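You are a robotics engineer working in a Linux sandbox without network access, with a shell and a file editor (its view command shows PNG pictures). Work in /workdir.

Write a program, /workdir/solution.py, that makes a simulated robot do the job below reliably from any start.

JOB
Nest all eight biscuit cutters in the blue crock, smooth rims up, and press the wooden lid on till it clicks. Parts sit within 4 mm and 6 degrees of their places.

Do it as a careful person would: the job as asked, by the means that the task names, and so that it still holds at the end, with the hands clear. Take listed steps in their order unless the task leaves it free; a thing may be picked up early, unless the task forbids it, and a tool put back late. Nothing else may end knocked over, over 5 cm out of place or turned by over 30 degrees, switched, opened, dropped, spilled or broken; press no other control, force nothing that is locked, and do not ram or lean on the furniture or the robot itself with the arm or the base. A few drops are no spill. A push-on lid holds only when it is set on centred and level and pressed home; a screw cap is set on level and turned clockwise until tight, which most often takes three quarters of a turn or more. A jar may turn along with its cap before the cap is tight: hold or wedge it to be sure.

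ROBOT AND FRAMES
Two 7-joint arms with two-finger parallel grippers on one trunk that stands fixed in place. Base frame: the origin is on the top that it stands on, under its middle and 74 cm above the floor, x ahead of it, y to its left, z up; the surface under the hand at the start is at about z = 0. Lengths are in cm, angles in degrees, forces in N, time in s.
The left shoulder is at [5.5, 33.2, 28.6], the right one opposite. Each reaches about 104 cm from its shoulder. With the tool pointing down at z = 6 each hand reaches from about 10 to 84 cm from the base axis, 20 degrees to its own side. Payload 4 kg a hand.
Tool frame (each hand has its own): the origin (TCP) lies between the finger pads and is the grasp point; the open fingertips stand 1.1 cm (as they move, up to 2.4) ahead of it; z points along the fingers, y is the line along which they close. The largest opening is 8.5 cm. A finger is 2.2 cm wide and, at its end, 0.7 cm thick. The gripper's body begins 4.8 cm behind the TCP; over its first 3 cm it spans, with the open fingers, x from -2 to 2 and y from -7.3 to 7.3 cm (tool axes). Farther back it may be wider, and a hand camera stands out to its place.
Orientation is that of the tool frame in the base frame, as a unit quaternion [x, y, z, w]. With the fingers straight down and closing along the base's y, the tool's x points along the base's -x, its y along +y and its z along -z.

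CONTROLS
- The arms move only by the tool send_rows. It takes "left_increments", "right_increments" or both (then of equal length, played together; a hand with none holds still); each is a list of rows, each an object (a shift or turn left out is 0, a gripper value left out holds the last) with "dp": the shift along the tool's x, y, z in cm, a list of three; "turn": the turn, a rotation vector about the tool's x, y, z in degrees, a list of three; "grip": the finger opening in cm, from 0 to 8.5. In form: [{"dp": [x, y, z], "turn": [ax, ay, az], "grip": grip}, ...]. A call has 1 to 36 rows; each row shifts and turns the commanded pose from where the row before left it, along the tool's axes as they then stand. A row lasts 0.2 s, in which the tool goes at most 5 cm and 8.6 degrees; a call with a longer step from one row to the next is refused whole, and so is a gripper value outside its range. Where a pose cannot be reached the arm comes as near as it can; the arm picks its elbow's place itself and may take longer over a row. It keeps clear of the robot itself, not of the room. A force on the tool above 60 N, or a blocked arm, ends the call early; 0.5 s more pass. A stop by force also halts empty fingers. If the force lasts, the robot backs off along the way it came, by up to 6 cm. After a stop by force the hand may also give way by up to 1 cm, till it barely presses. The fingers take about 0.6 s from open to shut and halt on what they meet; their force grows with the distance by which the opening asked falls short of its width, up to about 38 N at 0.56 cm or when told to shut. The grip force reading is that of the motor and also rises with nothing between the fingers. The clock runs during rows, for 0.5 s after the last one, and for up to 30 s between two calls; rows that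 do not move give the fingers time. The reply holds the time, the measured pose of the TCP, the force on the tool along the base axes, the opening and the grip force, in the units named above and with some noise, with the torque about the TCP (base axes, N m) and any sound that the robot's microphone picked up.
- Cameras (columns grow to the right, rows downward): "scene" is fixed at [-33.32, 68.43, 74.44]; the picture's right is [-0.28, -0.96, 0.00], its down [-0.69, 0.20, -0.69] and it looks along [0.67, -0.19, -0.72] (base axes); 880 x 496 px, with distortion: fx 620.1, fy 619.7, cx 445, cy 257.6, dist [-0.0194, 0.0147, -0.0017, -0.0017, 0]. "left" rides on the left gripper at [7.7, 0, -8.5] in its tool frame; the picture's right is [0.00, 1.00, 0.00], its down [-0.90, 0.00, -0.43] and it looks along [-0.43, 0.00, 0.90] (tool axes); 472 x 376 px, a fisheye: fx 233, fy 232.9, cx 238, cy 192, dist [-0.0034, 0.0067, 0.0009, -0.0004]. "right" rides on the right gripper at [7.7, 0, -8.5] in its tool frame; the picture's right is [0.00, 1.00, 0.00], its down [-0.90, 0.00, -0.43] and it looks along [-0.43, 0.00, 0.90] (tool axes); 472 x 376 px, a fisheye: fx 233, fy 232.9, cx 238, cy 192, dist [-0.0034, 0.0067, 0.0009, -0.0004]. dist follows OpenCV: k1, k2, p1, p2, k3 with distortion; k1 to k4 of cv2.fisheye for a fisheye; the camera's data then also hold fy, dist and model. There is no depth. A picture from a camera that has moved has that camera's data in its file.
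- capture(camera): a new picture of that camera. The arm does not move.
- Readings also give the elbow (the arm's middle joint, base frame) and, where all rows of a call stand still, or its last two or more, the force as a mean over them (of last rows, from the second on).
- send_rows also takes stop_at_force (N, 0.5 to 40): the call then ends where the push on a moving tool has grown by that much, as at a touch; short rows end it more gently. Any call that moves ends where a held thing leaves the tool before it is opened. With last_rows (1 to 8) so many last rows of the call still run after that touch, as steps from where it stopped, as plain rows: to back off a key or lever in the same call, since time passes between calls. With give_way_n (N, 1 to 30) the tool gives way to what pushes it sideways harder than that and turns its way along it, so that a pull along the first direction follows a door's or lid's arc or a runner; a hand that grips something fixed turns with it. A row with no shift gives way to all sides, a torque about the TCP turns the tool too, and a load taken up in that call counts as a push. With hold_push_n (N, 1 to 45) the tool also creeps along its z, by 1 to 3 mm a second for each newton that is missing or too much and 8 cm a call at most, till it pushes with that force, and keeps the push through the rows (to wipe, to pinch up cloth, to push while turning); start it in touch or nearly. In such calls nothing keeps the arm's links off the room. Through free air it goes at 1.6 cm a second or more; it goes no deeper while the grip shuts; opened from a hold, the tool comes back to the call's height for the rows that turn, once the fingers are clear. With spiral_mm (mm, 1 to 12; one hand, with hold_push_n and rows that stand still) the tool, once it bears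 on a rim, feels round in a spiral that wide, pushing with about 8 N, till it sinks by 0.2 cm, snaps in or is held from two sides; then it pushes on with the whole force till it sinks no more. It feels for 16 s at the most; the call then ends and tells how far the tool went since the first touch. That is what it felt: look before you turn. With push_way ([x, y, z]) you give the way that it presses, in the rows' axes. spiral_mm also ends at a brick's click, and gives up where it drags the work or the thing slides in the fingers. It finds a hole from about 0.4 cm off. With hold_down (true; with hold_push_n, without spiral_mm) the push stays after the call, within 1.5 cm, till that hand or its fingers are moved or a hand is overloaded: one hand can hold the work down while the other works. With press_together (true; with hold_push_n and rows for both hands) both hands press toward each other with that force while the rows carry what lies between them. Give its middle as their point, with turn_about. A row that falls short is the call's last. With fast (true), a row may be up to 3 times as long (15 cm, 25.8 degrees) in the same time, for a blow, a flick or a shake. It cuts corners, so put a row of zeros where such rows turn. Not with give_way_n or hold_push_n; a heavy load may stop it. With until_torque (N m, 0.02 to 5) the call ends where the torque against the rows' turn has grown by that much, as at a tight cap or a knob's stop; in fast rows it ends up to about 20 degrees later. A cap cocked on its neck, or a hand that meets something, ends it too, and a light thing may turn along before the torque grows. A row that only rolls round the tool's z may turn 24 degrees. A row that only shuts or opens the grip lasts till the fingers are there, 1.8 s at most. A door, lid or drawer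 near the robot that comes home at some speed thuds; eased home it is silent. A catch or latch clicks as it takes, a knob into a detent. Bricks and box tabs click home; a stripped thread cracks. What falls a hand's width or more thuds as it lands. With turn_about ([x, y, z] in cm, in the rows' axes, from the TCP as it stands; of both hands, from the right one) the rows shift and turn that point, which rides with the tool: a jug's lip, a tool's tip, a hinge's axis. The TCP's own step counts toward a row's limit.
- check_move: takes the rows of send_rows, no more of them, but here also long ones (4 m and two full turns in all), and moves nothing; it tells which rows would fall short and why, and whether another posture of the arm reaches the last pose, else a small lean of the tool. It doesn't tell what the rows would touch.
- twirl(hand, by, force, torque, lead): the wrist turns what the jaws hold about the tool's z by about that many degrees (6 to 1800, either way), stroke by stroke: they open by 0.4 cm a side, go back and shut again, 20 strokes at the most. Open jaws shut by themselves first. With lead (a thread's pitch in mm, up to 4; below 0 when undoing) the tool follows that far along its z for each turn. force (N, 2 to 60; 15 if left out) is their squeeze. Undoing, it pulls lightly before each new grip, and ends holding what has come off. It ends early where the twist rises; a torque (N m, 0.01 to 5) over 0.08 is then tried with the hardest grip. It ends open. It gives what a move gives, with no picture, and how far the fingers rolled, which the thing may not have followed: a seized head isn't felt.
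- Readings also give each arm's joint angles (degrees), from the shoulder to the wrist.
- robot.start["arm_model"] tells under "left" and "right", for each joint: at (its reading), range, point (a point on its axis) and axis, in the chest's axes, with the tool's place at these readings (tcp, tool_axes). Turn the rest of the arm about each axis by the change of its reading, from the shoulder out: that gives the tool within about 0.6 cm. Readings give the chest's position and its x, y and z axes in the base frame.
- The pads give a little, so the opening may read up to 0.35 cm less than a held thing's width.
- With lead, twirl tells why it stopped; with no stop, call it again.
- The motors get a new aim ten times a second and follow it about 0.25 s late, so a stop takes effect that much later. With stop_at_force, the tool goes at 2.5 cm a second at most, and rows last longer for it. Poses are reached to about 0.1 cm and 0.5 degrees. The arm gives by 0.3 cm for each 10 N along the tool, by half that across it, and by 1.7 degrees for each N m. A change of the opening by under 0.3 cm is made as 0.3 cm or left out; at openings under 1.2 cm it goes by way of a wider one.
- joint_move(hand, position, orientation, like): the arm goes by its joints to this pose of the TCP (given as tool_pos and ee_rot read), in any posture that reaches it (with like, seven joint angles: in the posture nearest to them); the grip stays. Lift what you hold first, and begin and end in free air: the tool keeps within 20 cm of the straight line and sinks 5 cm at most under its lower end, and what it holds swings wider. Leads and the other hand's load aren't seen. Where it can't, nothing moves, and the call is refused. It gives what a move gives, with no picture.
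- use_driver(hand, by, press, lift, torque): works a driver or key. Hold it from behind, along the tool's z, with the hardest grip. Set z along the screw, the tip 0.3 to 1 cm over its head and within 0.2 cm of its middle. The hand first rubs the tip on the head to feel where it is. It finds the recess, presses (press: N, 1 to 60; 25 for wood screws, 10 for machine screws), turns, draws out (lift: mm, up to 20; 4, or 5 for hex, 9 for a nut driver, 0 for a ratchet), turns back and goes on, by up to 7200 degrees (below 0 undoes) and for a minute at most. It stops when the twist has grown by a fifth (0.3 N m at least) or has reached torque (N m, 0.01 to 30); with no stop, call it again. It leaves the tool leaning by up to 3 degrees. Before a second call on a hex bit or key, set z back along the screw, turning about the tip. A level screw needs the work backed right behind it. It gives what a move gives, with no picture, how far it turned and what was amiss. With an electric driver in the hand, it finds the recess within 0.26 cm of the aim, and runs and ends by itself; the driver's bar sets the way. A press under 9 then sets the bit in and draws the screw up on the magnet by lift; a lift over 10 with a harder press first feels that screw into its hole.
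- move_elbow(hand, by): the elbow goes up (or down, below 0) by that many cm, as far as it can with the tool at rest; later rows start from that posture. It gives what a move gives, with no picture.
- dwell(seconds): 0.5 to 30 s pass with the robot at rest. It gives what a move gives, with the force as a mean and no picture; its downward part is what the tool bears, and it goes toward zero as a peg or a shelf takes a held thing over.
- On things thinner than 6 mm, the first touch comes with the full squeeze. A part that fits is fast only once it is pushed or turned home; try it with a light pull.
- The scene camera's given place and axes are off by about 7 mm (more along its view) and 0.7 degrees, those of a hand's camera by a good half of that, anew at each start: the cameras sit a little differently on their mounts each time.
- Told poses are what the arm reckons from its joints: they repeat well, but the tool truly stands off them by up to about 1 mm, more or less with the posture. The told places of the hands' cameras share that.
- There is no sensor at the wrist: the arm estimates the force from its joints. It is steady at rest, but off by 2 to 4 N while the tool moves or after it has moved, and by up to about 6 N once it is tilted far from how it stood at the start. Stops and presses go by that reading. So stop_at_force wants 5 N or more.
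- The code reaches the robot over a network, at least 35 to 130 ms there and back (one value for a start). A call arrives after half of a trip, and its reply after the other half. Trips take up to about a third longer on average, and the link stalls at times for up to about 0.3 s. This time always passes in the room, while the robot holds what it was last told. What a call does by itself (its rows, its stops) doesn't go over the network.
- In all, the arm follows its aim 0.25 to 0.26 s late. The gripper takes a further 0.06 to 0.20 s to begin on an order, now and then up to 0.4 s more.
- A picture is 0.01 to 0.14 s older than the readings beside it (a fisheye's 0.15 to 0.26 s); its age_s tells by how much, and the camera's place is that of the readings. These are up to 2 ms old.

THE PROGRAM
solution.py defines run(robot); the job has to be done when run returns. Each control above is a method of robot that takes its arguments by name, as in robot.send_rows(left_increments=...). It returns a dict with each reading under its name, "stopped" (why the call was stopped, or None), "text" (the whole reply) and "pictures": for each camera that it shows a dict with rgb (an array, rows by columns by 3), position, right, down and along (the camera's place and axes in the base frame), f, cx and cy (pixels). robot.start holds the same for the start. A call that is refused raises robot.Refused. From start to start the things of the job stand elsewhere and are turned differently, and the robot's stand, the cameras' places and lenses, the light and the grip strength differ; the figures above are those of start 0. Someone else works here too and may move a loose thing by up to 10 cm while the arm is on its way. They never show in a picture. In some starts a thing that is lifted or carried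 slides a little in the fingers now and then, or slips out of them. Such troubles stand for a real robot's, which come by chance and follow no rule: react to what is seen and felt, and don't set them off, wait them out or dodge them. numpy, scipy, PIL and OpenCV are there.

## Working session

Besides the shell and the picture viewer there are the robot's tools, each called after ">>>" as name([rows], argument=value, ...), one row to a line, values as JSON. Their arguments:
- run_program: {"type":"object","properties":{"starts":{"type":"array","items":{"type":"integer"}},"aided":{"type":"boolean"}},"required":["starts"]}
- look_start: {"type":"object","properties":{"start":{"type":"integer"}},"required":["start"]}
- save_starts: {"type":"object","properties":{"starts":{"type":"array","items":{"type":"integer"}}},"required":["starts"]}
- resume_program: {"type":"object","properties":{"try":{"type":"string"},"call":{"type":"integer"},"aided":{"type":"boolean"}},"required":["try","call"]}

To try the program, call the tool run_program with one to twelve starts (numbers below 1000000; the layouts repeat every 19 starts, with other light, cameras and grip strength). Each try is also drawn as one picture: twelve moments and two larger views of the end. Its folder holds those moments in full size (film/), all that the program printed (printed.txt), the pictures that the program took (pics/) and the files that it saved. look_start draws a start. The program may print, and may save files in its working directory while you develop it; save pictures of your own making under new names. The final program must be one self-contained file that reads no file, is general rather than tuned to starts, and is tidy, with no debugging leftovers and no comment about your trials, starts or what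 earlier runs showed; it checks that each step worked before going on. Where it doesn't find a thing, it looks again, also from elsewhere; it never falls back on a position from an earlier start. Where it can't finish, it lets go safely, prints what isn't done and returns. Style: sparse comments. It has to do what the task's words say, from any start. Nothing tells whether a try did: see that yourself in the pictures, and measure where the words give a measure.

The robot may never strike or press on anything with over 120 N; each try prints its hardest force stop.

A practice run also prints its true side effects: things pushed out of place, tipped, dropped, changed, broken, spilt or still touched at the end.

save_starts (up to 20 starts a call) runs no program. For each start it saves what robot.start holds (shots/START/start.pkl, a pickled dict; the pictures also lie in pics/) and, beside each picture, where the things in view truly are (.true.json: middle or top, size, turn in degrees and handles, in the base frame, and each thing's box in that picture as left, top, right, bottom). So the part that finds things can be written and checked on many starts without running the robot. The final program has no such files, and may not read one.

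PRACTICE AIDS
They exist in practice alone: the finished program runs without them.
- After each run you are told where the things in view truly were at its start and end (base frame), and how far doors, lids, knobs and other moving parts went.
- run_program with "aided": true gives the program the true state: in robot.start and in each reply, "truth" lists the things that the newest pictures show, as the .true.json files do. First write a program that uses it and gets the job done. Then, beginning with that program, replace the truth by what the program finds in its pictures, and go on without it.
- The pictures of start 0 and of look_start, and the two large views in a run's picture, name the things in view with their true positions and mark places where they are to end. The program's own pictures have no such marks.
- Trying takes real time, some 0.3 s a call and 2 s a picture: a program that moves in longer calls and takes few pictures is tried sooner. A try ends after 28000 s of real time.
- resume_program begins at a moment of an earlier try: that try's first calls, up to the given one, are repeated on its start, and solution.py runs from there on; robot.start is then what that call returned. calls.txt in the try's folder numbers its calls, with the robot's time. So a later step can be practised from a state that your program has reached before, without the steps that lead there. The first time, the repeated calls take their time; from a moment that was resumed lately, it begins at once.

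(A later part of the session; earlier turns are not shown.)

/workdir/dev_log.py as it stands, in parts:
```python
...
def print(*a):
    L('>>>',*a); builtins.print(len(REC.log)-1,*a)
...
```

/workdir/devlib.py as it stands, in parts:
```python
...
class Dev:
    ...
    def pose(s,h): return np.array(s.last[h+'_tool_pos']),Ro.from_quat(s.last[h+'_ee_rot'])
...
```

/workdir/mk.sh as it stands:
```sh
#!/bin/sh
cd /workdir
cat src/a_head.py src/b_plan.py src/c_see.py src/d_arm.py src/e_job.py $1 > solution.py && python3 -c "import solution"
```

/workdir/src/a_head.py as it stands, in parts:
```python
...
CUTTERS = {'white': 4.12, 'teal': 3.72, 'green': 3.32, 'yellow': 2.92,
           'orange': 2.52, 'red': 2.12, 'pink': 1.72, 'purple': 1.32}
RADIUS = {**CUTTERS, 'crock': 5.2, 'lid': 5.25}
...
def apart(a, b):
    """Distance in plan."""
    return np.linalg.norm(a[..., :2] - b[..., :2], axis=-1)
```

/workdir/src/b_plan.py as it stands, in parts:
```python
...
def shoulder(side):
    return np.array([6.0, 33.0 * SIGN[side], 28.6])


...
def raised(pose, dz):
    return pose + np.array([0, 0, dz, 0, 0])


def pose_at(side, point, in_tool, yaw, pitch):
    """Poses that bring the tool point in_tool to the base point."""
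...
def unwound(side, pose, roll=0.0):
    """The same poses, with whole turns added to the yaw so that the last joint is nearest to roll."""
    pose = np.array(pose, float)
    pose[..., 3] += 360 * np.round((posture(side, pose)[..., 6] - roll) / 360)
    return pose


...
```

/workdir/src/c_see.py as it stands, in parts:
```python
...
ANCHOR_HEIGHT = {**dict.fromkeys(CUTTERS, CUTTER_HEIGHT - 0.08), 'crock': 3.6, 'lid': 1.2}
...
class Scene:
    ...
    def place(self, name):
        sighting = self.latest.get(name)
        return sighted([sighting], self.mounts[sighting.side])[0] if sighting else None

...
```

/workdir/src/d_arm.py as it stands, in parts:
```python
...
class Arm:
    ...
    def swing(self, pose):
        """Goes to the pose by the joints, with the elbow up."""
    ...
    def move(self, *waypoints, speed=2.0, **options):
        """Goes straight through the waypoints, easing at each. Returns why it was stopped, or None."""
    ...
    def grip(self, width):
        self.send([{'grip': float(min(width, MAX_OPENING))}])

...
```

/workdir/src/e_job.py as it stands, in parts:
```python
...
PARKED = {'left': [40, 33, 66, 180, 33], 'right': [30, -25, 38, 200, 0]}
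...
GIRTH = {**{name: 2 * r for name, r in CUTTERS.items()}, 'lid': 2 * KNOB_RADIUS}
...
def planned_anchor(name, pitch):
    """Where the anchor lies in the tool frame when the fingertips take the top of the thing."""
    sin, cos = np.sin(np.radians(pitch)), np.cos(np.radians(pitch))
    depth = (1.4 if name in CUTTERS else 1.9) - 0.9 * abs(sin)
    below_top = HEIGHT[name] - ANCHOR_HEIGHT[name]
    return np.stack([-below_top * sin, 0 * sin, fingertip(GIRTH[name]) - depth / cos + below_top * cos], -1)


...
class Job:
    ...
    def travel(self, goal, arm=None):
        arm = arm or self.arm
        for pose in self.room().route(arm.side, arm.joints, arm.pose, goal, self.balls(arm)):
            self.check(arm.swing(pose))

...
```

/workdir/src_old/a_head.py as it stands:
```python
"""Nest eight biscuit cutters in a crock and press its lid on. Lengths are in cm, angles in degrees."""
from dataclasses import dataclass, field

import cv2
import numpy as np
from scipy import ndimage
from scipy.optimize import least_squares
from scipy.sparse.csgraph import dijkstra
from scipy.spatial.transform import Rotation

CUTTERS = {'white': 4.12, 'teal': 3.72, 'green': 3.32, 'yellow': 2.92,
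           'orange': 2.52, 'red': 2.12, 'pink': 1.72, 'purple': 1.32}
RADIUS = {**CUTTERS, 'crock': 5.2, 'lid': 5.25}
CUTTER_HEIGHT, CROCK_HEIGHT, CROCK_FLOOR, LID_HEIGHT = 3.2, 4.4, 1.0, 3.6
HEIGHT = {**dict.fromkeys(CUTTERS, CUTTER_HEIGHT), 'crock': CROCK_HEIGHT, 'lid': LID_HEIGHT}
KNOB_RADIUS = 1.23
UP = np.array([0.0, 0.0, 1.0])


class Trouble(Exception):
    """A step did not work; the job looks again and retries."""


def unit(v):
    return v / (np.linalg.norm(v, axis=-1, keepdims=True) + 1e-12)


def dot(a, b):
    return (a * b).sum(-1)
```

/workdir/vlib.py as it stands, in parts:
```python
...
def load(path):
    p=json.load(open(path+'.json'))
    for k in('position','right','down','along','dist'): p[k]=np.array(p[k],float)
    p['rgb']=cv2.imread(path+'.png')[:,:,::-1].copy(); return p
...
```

```bash
cd /workdir && python3 - <<'EOF'
import json,glob
print({t.get('tilt') for f in glob.glob('shots/*/pics/*.true.json') for t in json.load(open(f))['things'] if 'cutter' in t['name']}, {tuple(t.get('foot_top_z',())) for f in glob.glob('shots/*/pics/*.true.json') for t in json.load(open(f))['things'] if 'cutter' in t['name']})
EOF
cat > dev_slip.py <<'EOF'

np.set_printoptions(precision=1,suppress=True,linewidth=220)
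def _key(n): return 'crock' if 'crock' in n else 'lid' if 'wooden lid' in n else n.split()[0] if 'cutter' in n else n
T={}
_read=Arm.read
def read(self,reply):
    for t in reply.get('truth',[]): T[_key(t['name'])]=t
    self.clock=reply.get('clock'); return _read(self,reply)
Arm.read=read
def run(robot):
    J=Job(robot); rng=np.random.default_rng(1)
    left=J.arms['left']; left.grip(3); J.travel(unwound('left',PARKED['left']),left); arm=J.arm=J.arms['right']
    n=0
    for k in range(60):
        P={m:np.array(T[m]['centre']) for m in RADIUS if m in T}
        ok=[m for m in P if m in CUTTERS and m!='white' and T[m]['tilt']==0 and 15<P[m][0]<50 and -2<P[m][1]<32 and apart(P[m],shoulder('right'))<68 and all(apart(P[m],P[o])>RADIUS[m]+RADIUS[o]+2.2 for o in P if o!=m)]
        if not ok: break
        m=rng.choice(ok); place=np.array([*P[m][:2],ANCHOR_HEIGHT[m]]); anchor=planned_anchor(m,np.array(0.0))
        g=pose_at('right',place,anchor,90,0)
        arm.grip(GIRTH[m]+1.2); arm.swing(raised(g,6)); arm.move(g,speed=1.5)
        if apart(np.array(T[m]['centre']),place)>0.3: arm.move(raised(g,6)); continue
        arm.grip(0); n+=1; t0=arm.clock; rel=(np.array(T[m]['centre'])-arm.position)@arm.axes
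        for _ in range(500):
            s=np.array([rng.uniform(18,48),rng.uniform(0,30),place[2]])
            if apart(s,shoulder('right'))<66 and apart(s,place)>8 and all(apart(s,P[o])>RADIUS[m]+RADIUS[o]+2.5 for o in P if o!=m): break
        else: s=place
        d=pose_at('right',s,anchor,90,0); lost=False
        for tag,f in(('lift',lambda:arm.move(raised(g,3),speed=1.5)),('lift2',lambda:arm.move(raised(g,5.5))),('swing',lambda:arm.swing(raised(d,6.3))),('down',lambda:arm.move(raised(d,1.0))),('touch',lambda:arm.move(d,speed=0.4,stop_at_force=6))):
            before=arm.position; st=f(); c=np.array(T[m]['centre']); q=(c-arm.position)@arm.axes
            if arm.width<GIRTH[m]-0.6:
                arm.read(robot.dwell(seconds=2)); print(n,'SLIP',m,tag,'%.1fs'%(arm.clock-t0-2),'from',before,'at',arm.position,'lies',np.array(T[m]['centre']),'tilt',T[m]['tilt'],(st or '')[:50]); lost=True; break
            if np.linalg.norm(q-rel)>0.25: print(n,'slide',m,tag,q-rel,T[m]['tilt'])
            rel=q
        arm.grip(GIRTH[m]+0.8); arm.move(np.array([*arm.pose[:2],10,*arm.pose[3:]]))
    print('carries',n)
EOF
./mk.sh dev_slip.py
```

```text
{0} {(0.0, 3.2)}
```

>>> run_program(starts=[32,41,49,52], aided=true)

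```text
start 32: the program ran to its end; ended at 459 s after 319 calls; force stops 0; side effects: house side broken; house front was pushed out of place; picture: runs/010_start32/film.png
truly, at the start (base frame, cm): stoneware crock middle [33.7, 41.5, 2.2], turned -93.0 degrees; white biscuit cutter middle [52.4, 39.1, 1.6], turned 38.0 degrees; teal biscuit cutter middle [42.8, 56.2, 1.6], turned 107.0 degrees; green biscuit cutter middle [35.4, 14.4, 1.6], turned -56.0 degrees; yellow biscuit cutter middle [24.9, 52.7, 1.6], turned 102.0 degrees; orange biscuit cutter middle [30.6, 30.4, 1.6], turned -178.0 degrees; red biscuit cutter middle [18.6, 39.7, 1.6], turned 109.0 degrees; pink biscuit cutter middle [11.7, 47.2, 1.6], turned 63.0 degrees; purple biscuit cutter middle [25.2, 13.4, 1.6], turned 6.0 degrees; wooden lid middle [50.0, 17.4, 1.8], turned 0.0 degrees; gingerbread door gable middle [42.4, 1.2, 5.2], turned -90.0 degrees; gingerbread side wall middle [38.6, 1.2, 3.6], turned -90.0 degrees; gingerbread side wall middle [34.8, 1.2, 3.6], turned -90.0 degrees; gingerbread back gable middle [46.2, 1.2, 5.2], turned -90.0 degrees; wall biscuit holder middle [40.5, 1.2, 0.9], turned -90.0 degrees; gingerbread roof panel middle [27.0, 1.2, 1.1], turned 0.0 degrees
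truly, at the end (base frame, cm): stoneware crock middle [33.7, 41.5, 2.2], turned -93.0 degrees; white biscuit cutter middle [52.4, 39.1, 1.6], turned 38.0 degrees; teal biscuit cutter middle [42.8, 56.2, 1.6], turned 107.0 degrees; green biscuit cutter middle [46.9, 5.1, 2.5], turned -58.0 degrees; yellow biscuit cutter middle [24.9, 52.7, 1.6], turned 102.0 degrees; orange biscuit cutter middle [30.6, 30.4, 1.6], turned -178.0 degrees; red biscuit cutter middle [18.6, 39.7, 1.6], turned 109.0 degrees; pink biscuit cutter middle [11.7, 47.2, 1.6], turned 63.0 degrees; purple biscuit cutter middle [13.2, 11.7, 1.3], turned 167.0 degrees; wooden lid middle [58.1, 12.1, 1.8], turned 3.0 degrees; gingerbread roof panel middle [27.0, 1.2, 1.1], turned 0.0 degrees; gingerbread side wall middle [37.6, 1.2, 3.6], turned -111.0 degrees; gingerbread side wall middle [41.1, -0.4, 3.4], turned -111.0 degrees; wall biscuit holder middle [43.4, -1.0, 0.9], turned -111.0 degrees; gingerbread door gable middle [46.7, -4.0, 5.1], turned -111.0 degrees; gingerbread back gable middle [49.4, -3.2, 5.1], turned -111.0 degrees
3 SLIP purple swing 4.7s from [18.9 22.6  9.7] at [27.7 16.6 10.1] lies [24.8 18.9  1.6] tilt 0 stopped (right hand): the held thing left the tool
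29 SLIP purple swing 5.3s from [27.6 20.8  9.7] at [23.4 11.9 10.4] lies [13.2 11.7  1.3] tilt 90 stopped (right hand): the held thing left the tool
carries 29

start 41: the program ran to its end; ended at 1030 s after 662 calls; force stops 0; side effects: none; picture: runs/010_start41/film.png
truly, at the start (base frame, cm): stoneware crock middle [35.1, 13.3, 2.2], turned -98.0 degrees; white biscuit cutter middle [58.8, 21.0, 1.6], turned 72.0 degrees; teal biscuit cutter middle [45.4, 28.3, 1.6], turned -99.0 degrees; green biscuit cutter middle [23.1, 3.5, 1.6], turned 173.0 degrees; yellow biscuit cutter middle [21.1, 22.6, 1.6], turned -123.0 degrees; orange biscuit cutter middle [31.0, -5.9, 1.6], turned 40.0 degrees; red biscuit cutter middle [21.6, 11.7, 1.6], turned 55.0 degrees; pink biscuit cutter middle [31.3, 39.9, 1.6], turned 100.0 degrees; purple biscuit cutter middle [42.2, -0.2, 1.6], turned -164.0 degrees; wooden lid middle [58.5, 3.2, 1.8], turned 45.0 degrees; gingerbread door gable middle [42.4, -18.8, 5.2], turned -90.0 degrees; gingerbread side wall middle [38.6, -18.8, 3.6], turned -90.0 degrees; gingerbread side wall middle [34.8, -18.8, 3.6], turned -90.0 degrees; gingerbread back gable middle [46.2, -18.8, 5.2], turned -90.0 degrees; wall biscuit holder middle [40.5, -18.8, 0.9], turned -90.0 degrees; gingerbread roof panel middle [27.0, -18.8, 1.1], turned 0.0 degrees
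truly, at the end (base frame, cm): stoneware crock middle [35.1, 13.3, 2.2], turned -98.0 degrees; white biscuit cutter middle [58.8, 21.0, 1.6], turned 72.0 degrees; teal biscuit cutter middle [45.4, 28.3, 1.6], turned -99.0 degrees; green biscuit cutter middle [45.8, 1.4, 1.6], turned 172.0 degrees; yellow biscuit cutter middle [33.0, 2.3, 1.6], turned -117.0 degrees; orange biscuit cutter middle [31.0, -5.9, 1.6], turned 40.0 degrees; red biscuit cutter middle [26.1, 20.0, 1.6], turned 56.0 degrees; pink biscuit cutter middle [31.3, 39.9, 1.6], turned 100.0 degrees; purple biscuit cutter middle [18.7, 0.2, 1.6], turned -165.0 degrees; wooden lid middle [58.5, 3.2, 1.8], turned 45.0 degrees; gingerbread side wall middle [34.8, -18.8, 3.6], turned -90.0 degrees; gingerbread side wall middle [38.6, -18.8, 3.6], turned -90.0 degrees; gingerbread door gable middle [42.4, -18.8, 5.2], turned -90.0 degrees; gingerbread roof panel middle [27.0, -18.8, 1.1], turned 0.0 degrees; wall biscuit holder middle [40.5, -18.8, 0.9], turned -90.0 degrees; gingerbread back gable middle [46.2, -18.8, 5.2], turned -90.0 degrees
15 slide green down [ 0.  -0.  -0.4] 0
15 slide green touch [-0.1  0.  -0.6] 0
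29 slide green down [ 0.  -0.  -0.4] 0
33 slide yellow swing [-0.1  0.  -0.5] 0
carries 60

start 49: the program ran to its end; ended at 923 s after 631 calls; force stops 0; side effects: none; picture: runs/010_start49/film.png
truly, at the start (base frame, cm): stoneware crock middle [36.2, 13.7, 2.2], turned -91.0 degrees; white biscuit cutter middle [51.8, 29.3, 1.6], turned -80.0 degrees; teal biscuit cutter middle [36.0, 33.5, 1.6], turned -123.0 degrees; green biscuit cutter middle [17.8, 5.0, 1.6], turned -116.0 degrees; yellow biscuit cutter middle [15.9, 29.1, 1.6], turned 43.0 degrees; orange biscuit cutter middle [29.8, -5.0, 1.6], turned -91.0 degrees; red biscuit cutter middle [26.3, 38.9, 1.6], turned 120.0 degrees; pink biscuit cutter middle [21.9, 18.6, 1.6], turned 130.0 degrees; purple biscuit cutter middle [44.8, 20.8, 1.6], turned 62.0 degrees; wooden lid middle [54.5, 9.0, 1.8], turned 111.0 degrees; gingerbread door gable middle [42.4, -18.8, 5.2], turned -90.0 degrees; gingerbread side wall middle [38.6, -18.8, 3.6], turned -90.0 degrees; gingerbread side wall middle [34.8, -18.8, 3.6], turned -90.0 degrees; gingerbread back gable middle [46.2, -18.8, 5.2], turned -90.0 degrees; wall biscuit holder middle [40.5, -18.8, 0.9], turned -90.0 degrees; gingerbread roof panel middle [27.0, -18.8, 1.1], turned 0.0 degrees
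truly, at the end (base frame, cm): stoneware crock middle [38.7, 7.1, 2.2], turned -90.0 degrees; white biscuit cutter middle [51.8, 29.3, 1.6], turned -80.0 degrees; teal biscuit cutter middle [36.0, 33.5, 1.6], turned -123.0 degrees; green biscuit cutter middle [33.7, 23.9, 1.6], turned -122.0 degrees; yellow biscuit cutter middle [15.9, 29.1, 1.6], turned 43.0 degrees; orange biscuit cutter middle [29.8, -5.0, 1.6], turned -91.0 degrees; red biscuit cutter middle [26.3, 38.9, 1.6], turned 120.0 degrees; pink biscuit cutter middle [31.6, 4.0, 1.6], turned 130.0 degrees; purple biscuit cutter middle [25.1, 25.5, 1.6], turned 75.0 degrees; wooden lid middle [54.5, 9.0, 1.8], turned 111.0 degrees
1 SLIP yellow lift 1.7s from [16.5 28.4 10.2] at [16.3 28.6  9.3] lies [15.9 29.1  1.6] tilt 0 
3 SLIP yellow lift 1.7s from [16.6 27.7  9.6] at [16.4 28.2  8.6] lies [15.9 29.1  1.6] tilt 0 
4 SLIP yellow lift 1.4s from [16.4 28.2  8.7] at [16.4 28.2  8.7] lies [15.9 29.1  1.6] tilt 0 
10 SLIP yellow lift 1.7s from [17.4 28.4  9.6] at [16.9 28.7  8.7] lies [15.9 29.1  1.6] tilt 0 
16 SLIP yellow lift 1.7s from [17.4 28.5  9.5] at [16.8 28.7  8.5] lies [15.9 29.1  1.6] tilt 0 
18 SLIP yellow lift 1.7s from [16.3 27.5  9.5] at [16.2 27.9  8.7] lies [15.9 29.1  1.6] tilt 0 
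19 SLIP yellow lift 1.4s from [16.2 27.9  8.7] at [16.2 27.9  8.7] lies [15.9 29.1  1.6] tilt 0 
22 slide green swing [-0.1  0.1 -0.4] 0
23 slide green swing [ 0.   0.  -0.3] 0
32 SLIP yellow lift 1.5s from [17.3 28.4  9.2] at [16.9 28.6  8.4] lies [15.9 29.1  1.6] tilt 0 
33 SLIP yellow lift 1.3s from [16.9 28.6  9. ] at [16.8 28.6  8.9] lies [15.9 29.1  1.6] tilt 0 
34 SLIP yellow lift 1.5s from [16.8 28.6  8.8] at [16.8 28.6  8.7] lies [15.9 29.1  1.6] tilt 0 
37 SLIP yellow lift 1.7s from [17.4 28.4  9.7] at [16.9 28.7  8.7] lies [15.9 29.1  1.6] tilt 0 
38 SLIP yellow lift 1.4s from [16.9 28.7  8.6] at [16.8 28.6  8.5] lies [15.9 29.1  1.6] tilt 0 
40 SLIP yellow lift 1.7s from [17.9 29.1  9.5] at [17.2 29.1  8.6] lies [15.9 29.1  1.6] tilt 0 
45 slide green down [ 0.2 -0.   0.9] 0
48 SLIP yellow lift 1.7s from [17.8 29.   9.7] at [17.2 29.   8.7] lies [15.9 29.1  1.6] tilt 0 
52 slide green swing [ 0.   0.1 -0.4] 0
53 SLIP yellow lift 1.7s from [17.4 28.5  9.4] at [16.9 28.7  8.5] lies [15.9 29.1  1.6] tilt 0 
54 SLIP yellow lift 1.5s from [17.  28.8  8.5] at [16.9 28.7  8.4] lies [15.9 29.1  1.6] tilt 0 
carries 60

start 52: the program ran to its end; ended at 1005 s after 659 calls; force stops 0; side effects: none; picture: runs/010_start52/film.png
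truly, at the start (base frame, cm): stoneware crock middle [33.8, 18.3, 2.2], turned -73.0 degrees; white biscuit cutter middle [54.6, 31.8, 1.6], turned 85.0 degrees; teal biscuit cutter middle [39.7, 34.4, 1.6], turned -85.0 degrees; green biscuit cutter middle [49.9, -3.0, 1.6], turned -75.0 degrees; yellow biscuit cutter middle [29.5, 34.1, 1.6], turned -175.0 degrees; orange biscuit cutter middle [25.8, -6.1, 1.6], turned -79.0 degrees; red biscuit cutter middle [20.1, 38.8, 1.6], turned -85.0 degrees; pink biscuit cutter middle [40.1, 4.8, 1.6], turned -80.0 degrees; purple biscuit cutter middle [10.0, 21.4, 1.6], turned -81.0 degrees; wooden lid middle [59.9, 12.1, 1.8], turned 77.0 degrees; gingerbread door gable middle [42.4, -18.8, 5.2], turned -90.0 degrees; gingerbread side wall middle [38.6, -18.8, 3.6], turned -90.0 degrees; gingerbread side wall middle [34.8, -18.8, 3.6], turned -90.0 degrees; gingerbread back gable middle [46.2, -18.8, 5.2], turned -90.0 degrees; wall biscuit holder middle [40.5, -18.8, 0.9], turned -90.0 degrees; gingerbread roof panel middle [27.0, -18.8, 1.1], turned 0.0 degrees
truly, at the end (base frame, cm): stoneware crock middle [33.8, 18.3, 2.2], turned -73.0 degrees; white biscuit cutter middle [54.6, 31.8, 1.6], turned 85.0 degrees; teal biscuit cutter middle [39.7, 34.4, 1.6], turned -85.0 degrees; green biscuit cutter middle [49.9, -3.0, 1.6], turned -75.0 degrees; yellow biscuit cutter middle [29.5, 34.1, 1.6], turned -175.0 degrees; orange biscuit cutter middle [25.8, -6.1, 1.6], turned -79.0 degrees; red biscuit cutter middle [20.1, 38.8, 1.6], turned -85.0 degrees; pink biscuit cutter middle [22.0, 11.6, 1.6], turned -90.0 degrees; purple biscuit cutter middle [10.0, 21.4, 1.6], turned -81.0 degrees; wooden lid middle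 [59.9, 12.1, 1.8], turned 77.0 degrees; gingerbread roof panel middle [27.0, -18.8, 1.1], turned 0.0 degrees; gingerbread side wall middle [34.8, -18.8, 3.6], turned -90.0 degrees; gingerbread side wall middle [38.6, -18.8, 3.6], turned -90.0 degrees; wall biscuit holder middle [40.5, -18.8, 0.9], turned -90.0 degrees; gingerbread door gable middle [42.4, -18.8, 5.2], turned -90.0 degrees; gingerbread back gable middle [46.2, -18.8, 5.2], turned -90.0 degrees
33 slide pink swing [-0.   0.  -0.3] 0
37 slide pink touch [ 0.  -0.  -0.6] 0
41 SLIP pink lift 2.1s from [18.5  9.1  4.1] at [18.5  9.1  7.2] lies [18.5  9.1  1.6] tilt 0 stopped in row 4 (right hand): the held thing left
carries 60
```

```bash
cd /workdir && cat mk.sh && wc -l src/* && cat src/a_head.py src/b_plan.py
```

```text
#!/bin/sh
cd /workdir
cat src/a_head.py src/b_plan.py src/c_see.py src/d_arm.py src/e_job.py $1 > solution.py && python3 -c "import solution"
   51 src/a_head.py
  190 src/b_plan.py
  280 src/c_see.py
   78 src/d_arm.py
  392 src/e_job.py
  991 total
"""Nest eight biscuit cutters in a crock and press its lid on. Lengths are in cm, angles in degrees."""
import itertools
from dataclasses import dataclass

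import cv2
import numpy as np
from scipy import ndimage
from scipy.optimize import least_squares
from scipy.sparse.csgraph import dijkstra
from scipy.spatial.transform import Rotation

CUTTERS = {'white': 4.12, 'teal': 3.72, 'green': 3.32, 'yellow': 2.92,
           'orange': 2.52, 'red': 2.12, 'pink': 1.72, 'purple': 1.32}
RADIUS = {**CUTTERS, 'crock': 5.2, 'lid': 5.25}
CUTTER_HEIGHT, CROCK_HEIGHT, CROCK_FLOOR, LID_HEIGHT = 3.2, 4.4, 1.0, 3.6
HEIGHT = {**dict.fromkeys(CUTTERS, CUTTER_HEIGHT), 'crock': CROCK_HEIGHT, 'lid': LID_HEIGHT}
KNOB_RADIUS = 1.23
UP = np.array([0.0, 0.0, 1.0])


class Trouble(Exception):
    """A step did not work; the job looks again and retries."""


def unit(v):
    return v / (np.linalg.norm(v, axis=-1, keepdims=True) + 1e-12)


def dot(a, b):
    return (a * b).sum(-1)


def ramp(x, low, high):
    return np.clip((x - low) / (high - low), 0, 1)


def lattice(*axes):
    return np.stack(np.meshgrid(*axes, indexing='ij'), -1)


def ring(axis, count):
    """Unit vectors all round each axis."""
    first = unit(np.cross(axis, [0.6, 0.7, 0.39]))[..., None, :]
    angles = np.linspace(0, 2 * np.pi, count, endpoint=False)[:, None]
    return np.cos(angles) * first + np.sin(angles) * np.cross(axis[..., None, :], first)


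def apart(a, b):
    """Distance in plan."""
    return np.linalg.norm(a[..., :2] - b[..., :2], axis=-1)


# ---------------------------------------------------------------- arm geometry
# A pose is (x, y, z, yaw, pitch): the fingers always close along a level line.

SIGN = {'left': 1, 'right': -1}
OTHER = {'left': 'right', 'right': 'left'}
UPPER_ARM, FOREARM, WRIST_TO_TCP, ELBOW_OFFSET = 42.1, 31.4, 31.0, 1.2
MAX_OPENING = 8.5


def shoulder(side):
    return np.array([6.0, 33.0 * SIGN[side], 28.6])


def tool_axes(pose):
    yaw, pitch = np.radians(pose[..., 3]), np.radians(pose[..., 4])
    cy, sy, cp, sp = np.cos(yaw), np.sin(yaw), np.cos(pitch), np.sin(pitch)
    return np.stack([np.stack([-cp * cy, -cp * sy, sp], -1), np.stack([-sy, cy, 0 * cy], -1),
                     np.stack([-sp * cy, -sp * sy, -cp], -1)], -1)


def raised(pose, dz):
    return pose + np.array([0, 0, dz, 0, 0])


def pose_at(side, point, in_tool, yaw, pitch):
    """Poses that bring the tool point in_tool to the base point."""
    yaw, pitch = np.broadcast_arrays(np.asarray(yaw, float), np.asarray(pitch, float))
    pose = np.zeros(yaw.shape + (5,))
    pose[..., 3], pose[..., 4] = yaw, pitch
    pose[..., :3] = point - np.einsum('...ij,...j->...i', tool_axes(pose), np.asarray(in_tool, float))
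    return unwound(side, pose)


def unwound(side, pose, roll=0.0):
    """The same poses, with whole turns added to the yaw so that the last joint is nearest to roll."""
    pose = np.array(pose, float)
    pose[..., 3] += 360 * np.round((posture(side, pose)[..., 6] - roll) / 360)
    return pose


def posture(side, pose):
    """Joint angles, in the left arm's senses, with the elbow straight up."""
    axes = tool_axes(pose)
    along = axes[..., 2]
    wrist = pose[..., :3] - WRIST_TO_TCP * along
    reach = wrist - shoulder(side)
    span = np.linalg.norm(reach, axis=-1)
    out = unit(reach * [1, 1, 0])
    bend = np.arccos(np.clip((span ** 2 - UPPER_ARM ** 2 - FOREARM ** 2) / (2 * UPPER_ARM * FOREARM), -1, 1))
    lift = np.arcsin(reach[..., 2] / span) + np.arctan2(FOREARM * np.sin(bend), UPPER_ARM + FOREARM * np.cos(bend))
    elbow = shoulder(side) + UPPER_ARM * (np.cos(lift)[..., None] * out + np.sin(lift)[..., None] * UP)
    fore = unit(wrist - elbow)
    normal, hinge = np.cross(UP, out), unit(np.cross(fore, along))
    joints = np.stack([-np.arctan2(out[..., 1], out[..., 0]), np.pi / 2 - lift, 0 * lift, bend,
                       np.arctan2(dot(np.cross(normal, hinge), fore), dot(normal, hinge)),
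                       np.arccos(np.clip(dot(fore, along), -1, 1)),
                       np.arctan2(dot(np.cross(-hinge, axes[..., 1]), along), dot(-hinge, axes[..., 1]))], -1)
    joints = np.degrees(joints)
    joints[..., 6] += 360 * np.round((180 - joints[..., 0] - pose[..., 3] - joints[..., 6]) / 360)
    return joints


def forward(side, joints):
    """Tool axes, TCP, wrist and elbow at these joint angles."""
    upper = Rotation.from_euler('ZY', joints[..., :2] * [-1, 1], degrees=True)
    fore = upper * Rotation.from_euler('ZY', joints[..., 2:4], degrees=True)
    axes = (fore * Rotation.from_euler('ZYZ', joints[..., 4:] + [0, 0, 180], degrees=True)).as_matrix()
    elbow = shoulder(side) + upper.apply([0, ELBOW_OFFSET, UPPER_ARM])
    wrist = elbow + fore.apply([0, -ELBOW_OFFSET, FOREARM])
    return axes, wrist + WRIST_TO_TCP * axes[..., 2], wrist, elbow


def joint_slack(joints):
    """Degrees left before a joint limit or a singular posture is too near."""
    return np.min([joints[..., 3] - 22, 2 * (140 - joints[..., 3]), 110 - abs(joints[..., 4]),
                   joints[..., 5] - 16, 109 - joints[..., 5], 163 - abs(joints[..., 6]),
                   130 - abs(joints[..., 0])], axis=0)


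def fingertip(width):
    """How far the fingertips stand ahead of the TCP at this opening."""
    return np.sqrt(5.72 ** 2 - (width / 2 - 0.49) ** 2) - 3.26


def hand_balls(width):
    """The hand's outline in the tool frame, as rows of x, y, z and radius."""
    half, tip = width / 2, fingertip(width)
    side = [(x, half + y, tip - back, 0) for x in (-1.1, 0, 1.1)
            for y, back in ((0, 0), (0.75, 0), (1.1, 1), (1.5, 2), (0, 2))]
    side += [(x, half + y, tip - 3.3, 0) for x in (-2, 0, 2) for y in (1.5, 3.1)]
    side += [(0, half + 1.4, tip - 5.2, 2), (0, 5, -6.5, 2.1), (0, 4.6, -8, 2.1), (0, 1.5, -6.8, 2.1),
             (-5.7, 2.2, -7, 0), (-5.7, 2.2, -12.5, 0), (-3.5, 2.2, -7, 0),
             (6.2, 2.8, -14.5, 2.3), (10.2, 1.6, -9.3, 0), (8.8, 1.6, -7, 0), (6.2, 1.6, -8.2, 0), (7.5, 1.6, -11.2, 0)]
    middle = [(0, 0, -z, 4.0) for z in (11, 14, 18, 22)] + [(0, 0, -27, 5.2), (0, 0, -WRIST_TO_TCP, 6.0), (-5.7, 0, -7, 0)]
    return np.array(side + [(x, -y, z, r) for x, y, z, r in side] + middle, float)


def segment_distance(points, a, b):
    t = np.clip(dot(points - a, b - a) / (dot(b - a, b - a) + 1e-9), 0, 1)
    return np.linalg.norm(points - a - t[..., None] * (b - a), axis=-1)


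MAP_X, MAP_Y = np.arange(-10.0, 90), np.arange(-50.0, 100)


@dataclass
class Room:
    """What the arms have to keep clear of."""
    far_wall: float
    left_wall: float
    clutter: np.ndarray
    cylinders: dict
    limbs: dict

    def clutter_height(self, points):
        cell = np.round(points[..., :2] - [MAP_X[0], MAP_Y[0]]).astype(int).clip(0, np.array(self.clutter.shape) - 1)
        return self.clutter[cell[..., 0], cell[..., 1]]

    def clearance(self, side, joints, balls, skip=()):
        axes, tcp, wrist, elbow = forward(side, joints)
        hand = tcp[:, None] + balls[:, :3] @ axes.transpose(0, 2, 1)
        share = np.linspace(0, 0.8, 5)[None, :, None]
        points = np.concatenate([hand, elbow[:, None] * (1 - share) + wrist[:, None] * share,
                                 elbow[:, None] * (1 - share[:, 1:4]) + shoulder(side) * share[:, 1:4]], 1)
        radii = np.concatenate([balls[:, 3], [7.5, 6.5, 5.5, 5, 5, 6, 5.5, 5.5]])
        gaps = np.minimum(self.far_wall - points[..., 0], self.left_wall - points[..., 1])
        gaps = np.minimum(gaps, points[..., 2] - self.clutter_height(points) + 0.5)
        for a, b, r in self.limbs.get(OTHER[side], ()):
            gaps = np.minimum(gaps, segment_distance(points, a, b) - r)
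        near = np.min([np.linalg.norm(hand - shoulder(s), axis=-1) - 7.5 for s in SIGN], 0)
        stand = [(0, 0, 8.0, 11.0), (0, 0, 4.0, 200.0)] + [(*shoulder(s)[:2], 5.0, 36.0) for s in SIGN]
        for x, y, r, top in stand + [c for name, c in self.cylinders.items() if name not in skip]:
            near = np.minimum(near, np.maximum(np.hypot(hand[..., 0] - x, hand[..., 1] - y) - r, hand[..., 2] - top))
        return np.minimum((gaps - radii).min(1), (near - balls[:, 3]).min(1))

    def strain(self, side, stages, balls, skip=()):
        """How awkward each candidate is over all its stages; infinite where it won't do."""
        joints = [posture(side, poses) for poses in stages]
        slack = np.min([joint_slack(q) for q in joints], 0)
        strain = np.full(len(slack), np.inf)
        able = np.flatnonzero(slack > 0)
        if len(able):
            gap = np.min([self.clearance(side, q[able], balls, skip) for q in joints], 0)
            strain[able] = 20 * np.maximum(2.5 - gap, 0) ** 2 + 0.1 * np.maximum(15 - slack[able], 0) ** 2
            strain[able[gap < 0.4]] = np.inf
        return strain

    def route(self, side, start, start_pose, goal_pose, balls):
        """Poses along a clear way through joint space, found on a random road map."""
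        weights = np.array([0.8, 0.8, 0.4, 0.6, 0.3, 0.5, 0.15])
        ends = np.array([start, posture(side, goal_pose)])
        gap, slack = self.clearance(side, ends, balls), joint_slack(ends)

        def free(joints):
            from_ends = np.linalg.norm((joints[:, None] - ends) * weights, axis=-1)
            return ((self.clearance(side, joints, balls) >= np.minimum(1.2, (gap - 0.15 + 0.04 * from_ends).min(1)))
                    & (joint_slack(joints) >= min(0, slack.min()) - 2))

        def edge_free(a, b):
            return free(np.linspace(a, b, int(np.linalg.norm((b - a) * weights)) + 2)).all()

        if edge_free(*ends):
            return [goal_pose]
        rng = np.random.default_rng(0)
        for spread in (0.5, 1.0, 2.0):
            share = rng.uniform(-0.2, 1.2, (1500, 1)).clip(0, 1)
            share = np.where(rng.random((1500, 5)) < 0.5, share, rng.random((1500, 5)).round())
            poses = start_pose + share * (goal_pose - start_pose) + rng.normal(size=(1500, 5)) * spread * [9, 9, 5, 35, 12]
            poses[:, 2] = np.maximum(poses[:, 2], min(start_pose[2], goal_pose[2]))
            poses[:, 4] = poses[:, 4].clip(min(start_pose[4], goal_pose[4], -25), max(start_pose[4], goal_pose[4], 30))
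            poses = np.vstack([start_pose, goal_pose, poses[free(posture(side, poses))][:130]])
            nodes = np.vstack([start, posture(side, poses[1:])])
            lengths = np.linalg.norm((nodes[:, None] - nodes) * weights, axis=-1) + 8
            passed = set()
            for _ in range(400):
                cost, before = dijkstra(lengths ** 1.1, indices=1, return_predecessors=True)
                if not np.isfinite(cost[0]):
                    break
                way = [0]
                while way[-1] != 1:
                    way.append(before[way[-1]])
                for i, j in zip(way, way[1:]):
                    if (i, j) not in passed and not edge_free(nodes[i], nodes[j]):
                        lengths[i, j] = lengths[j, i] = 0
                        break
                    passed.add((i, j))
                else:
                    return list(poses[way[1:]])
        raise Trouble(f'no clear way for the {side} arm')
```

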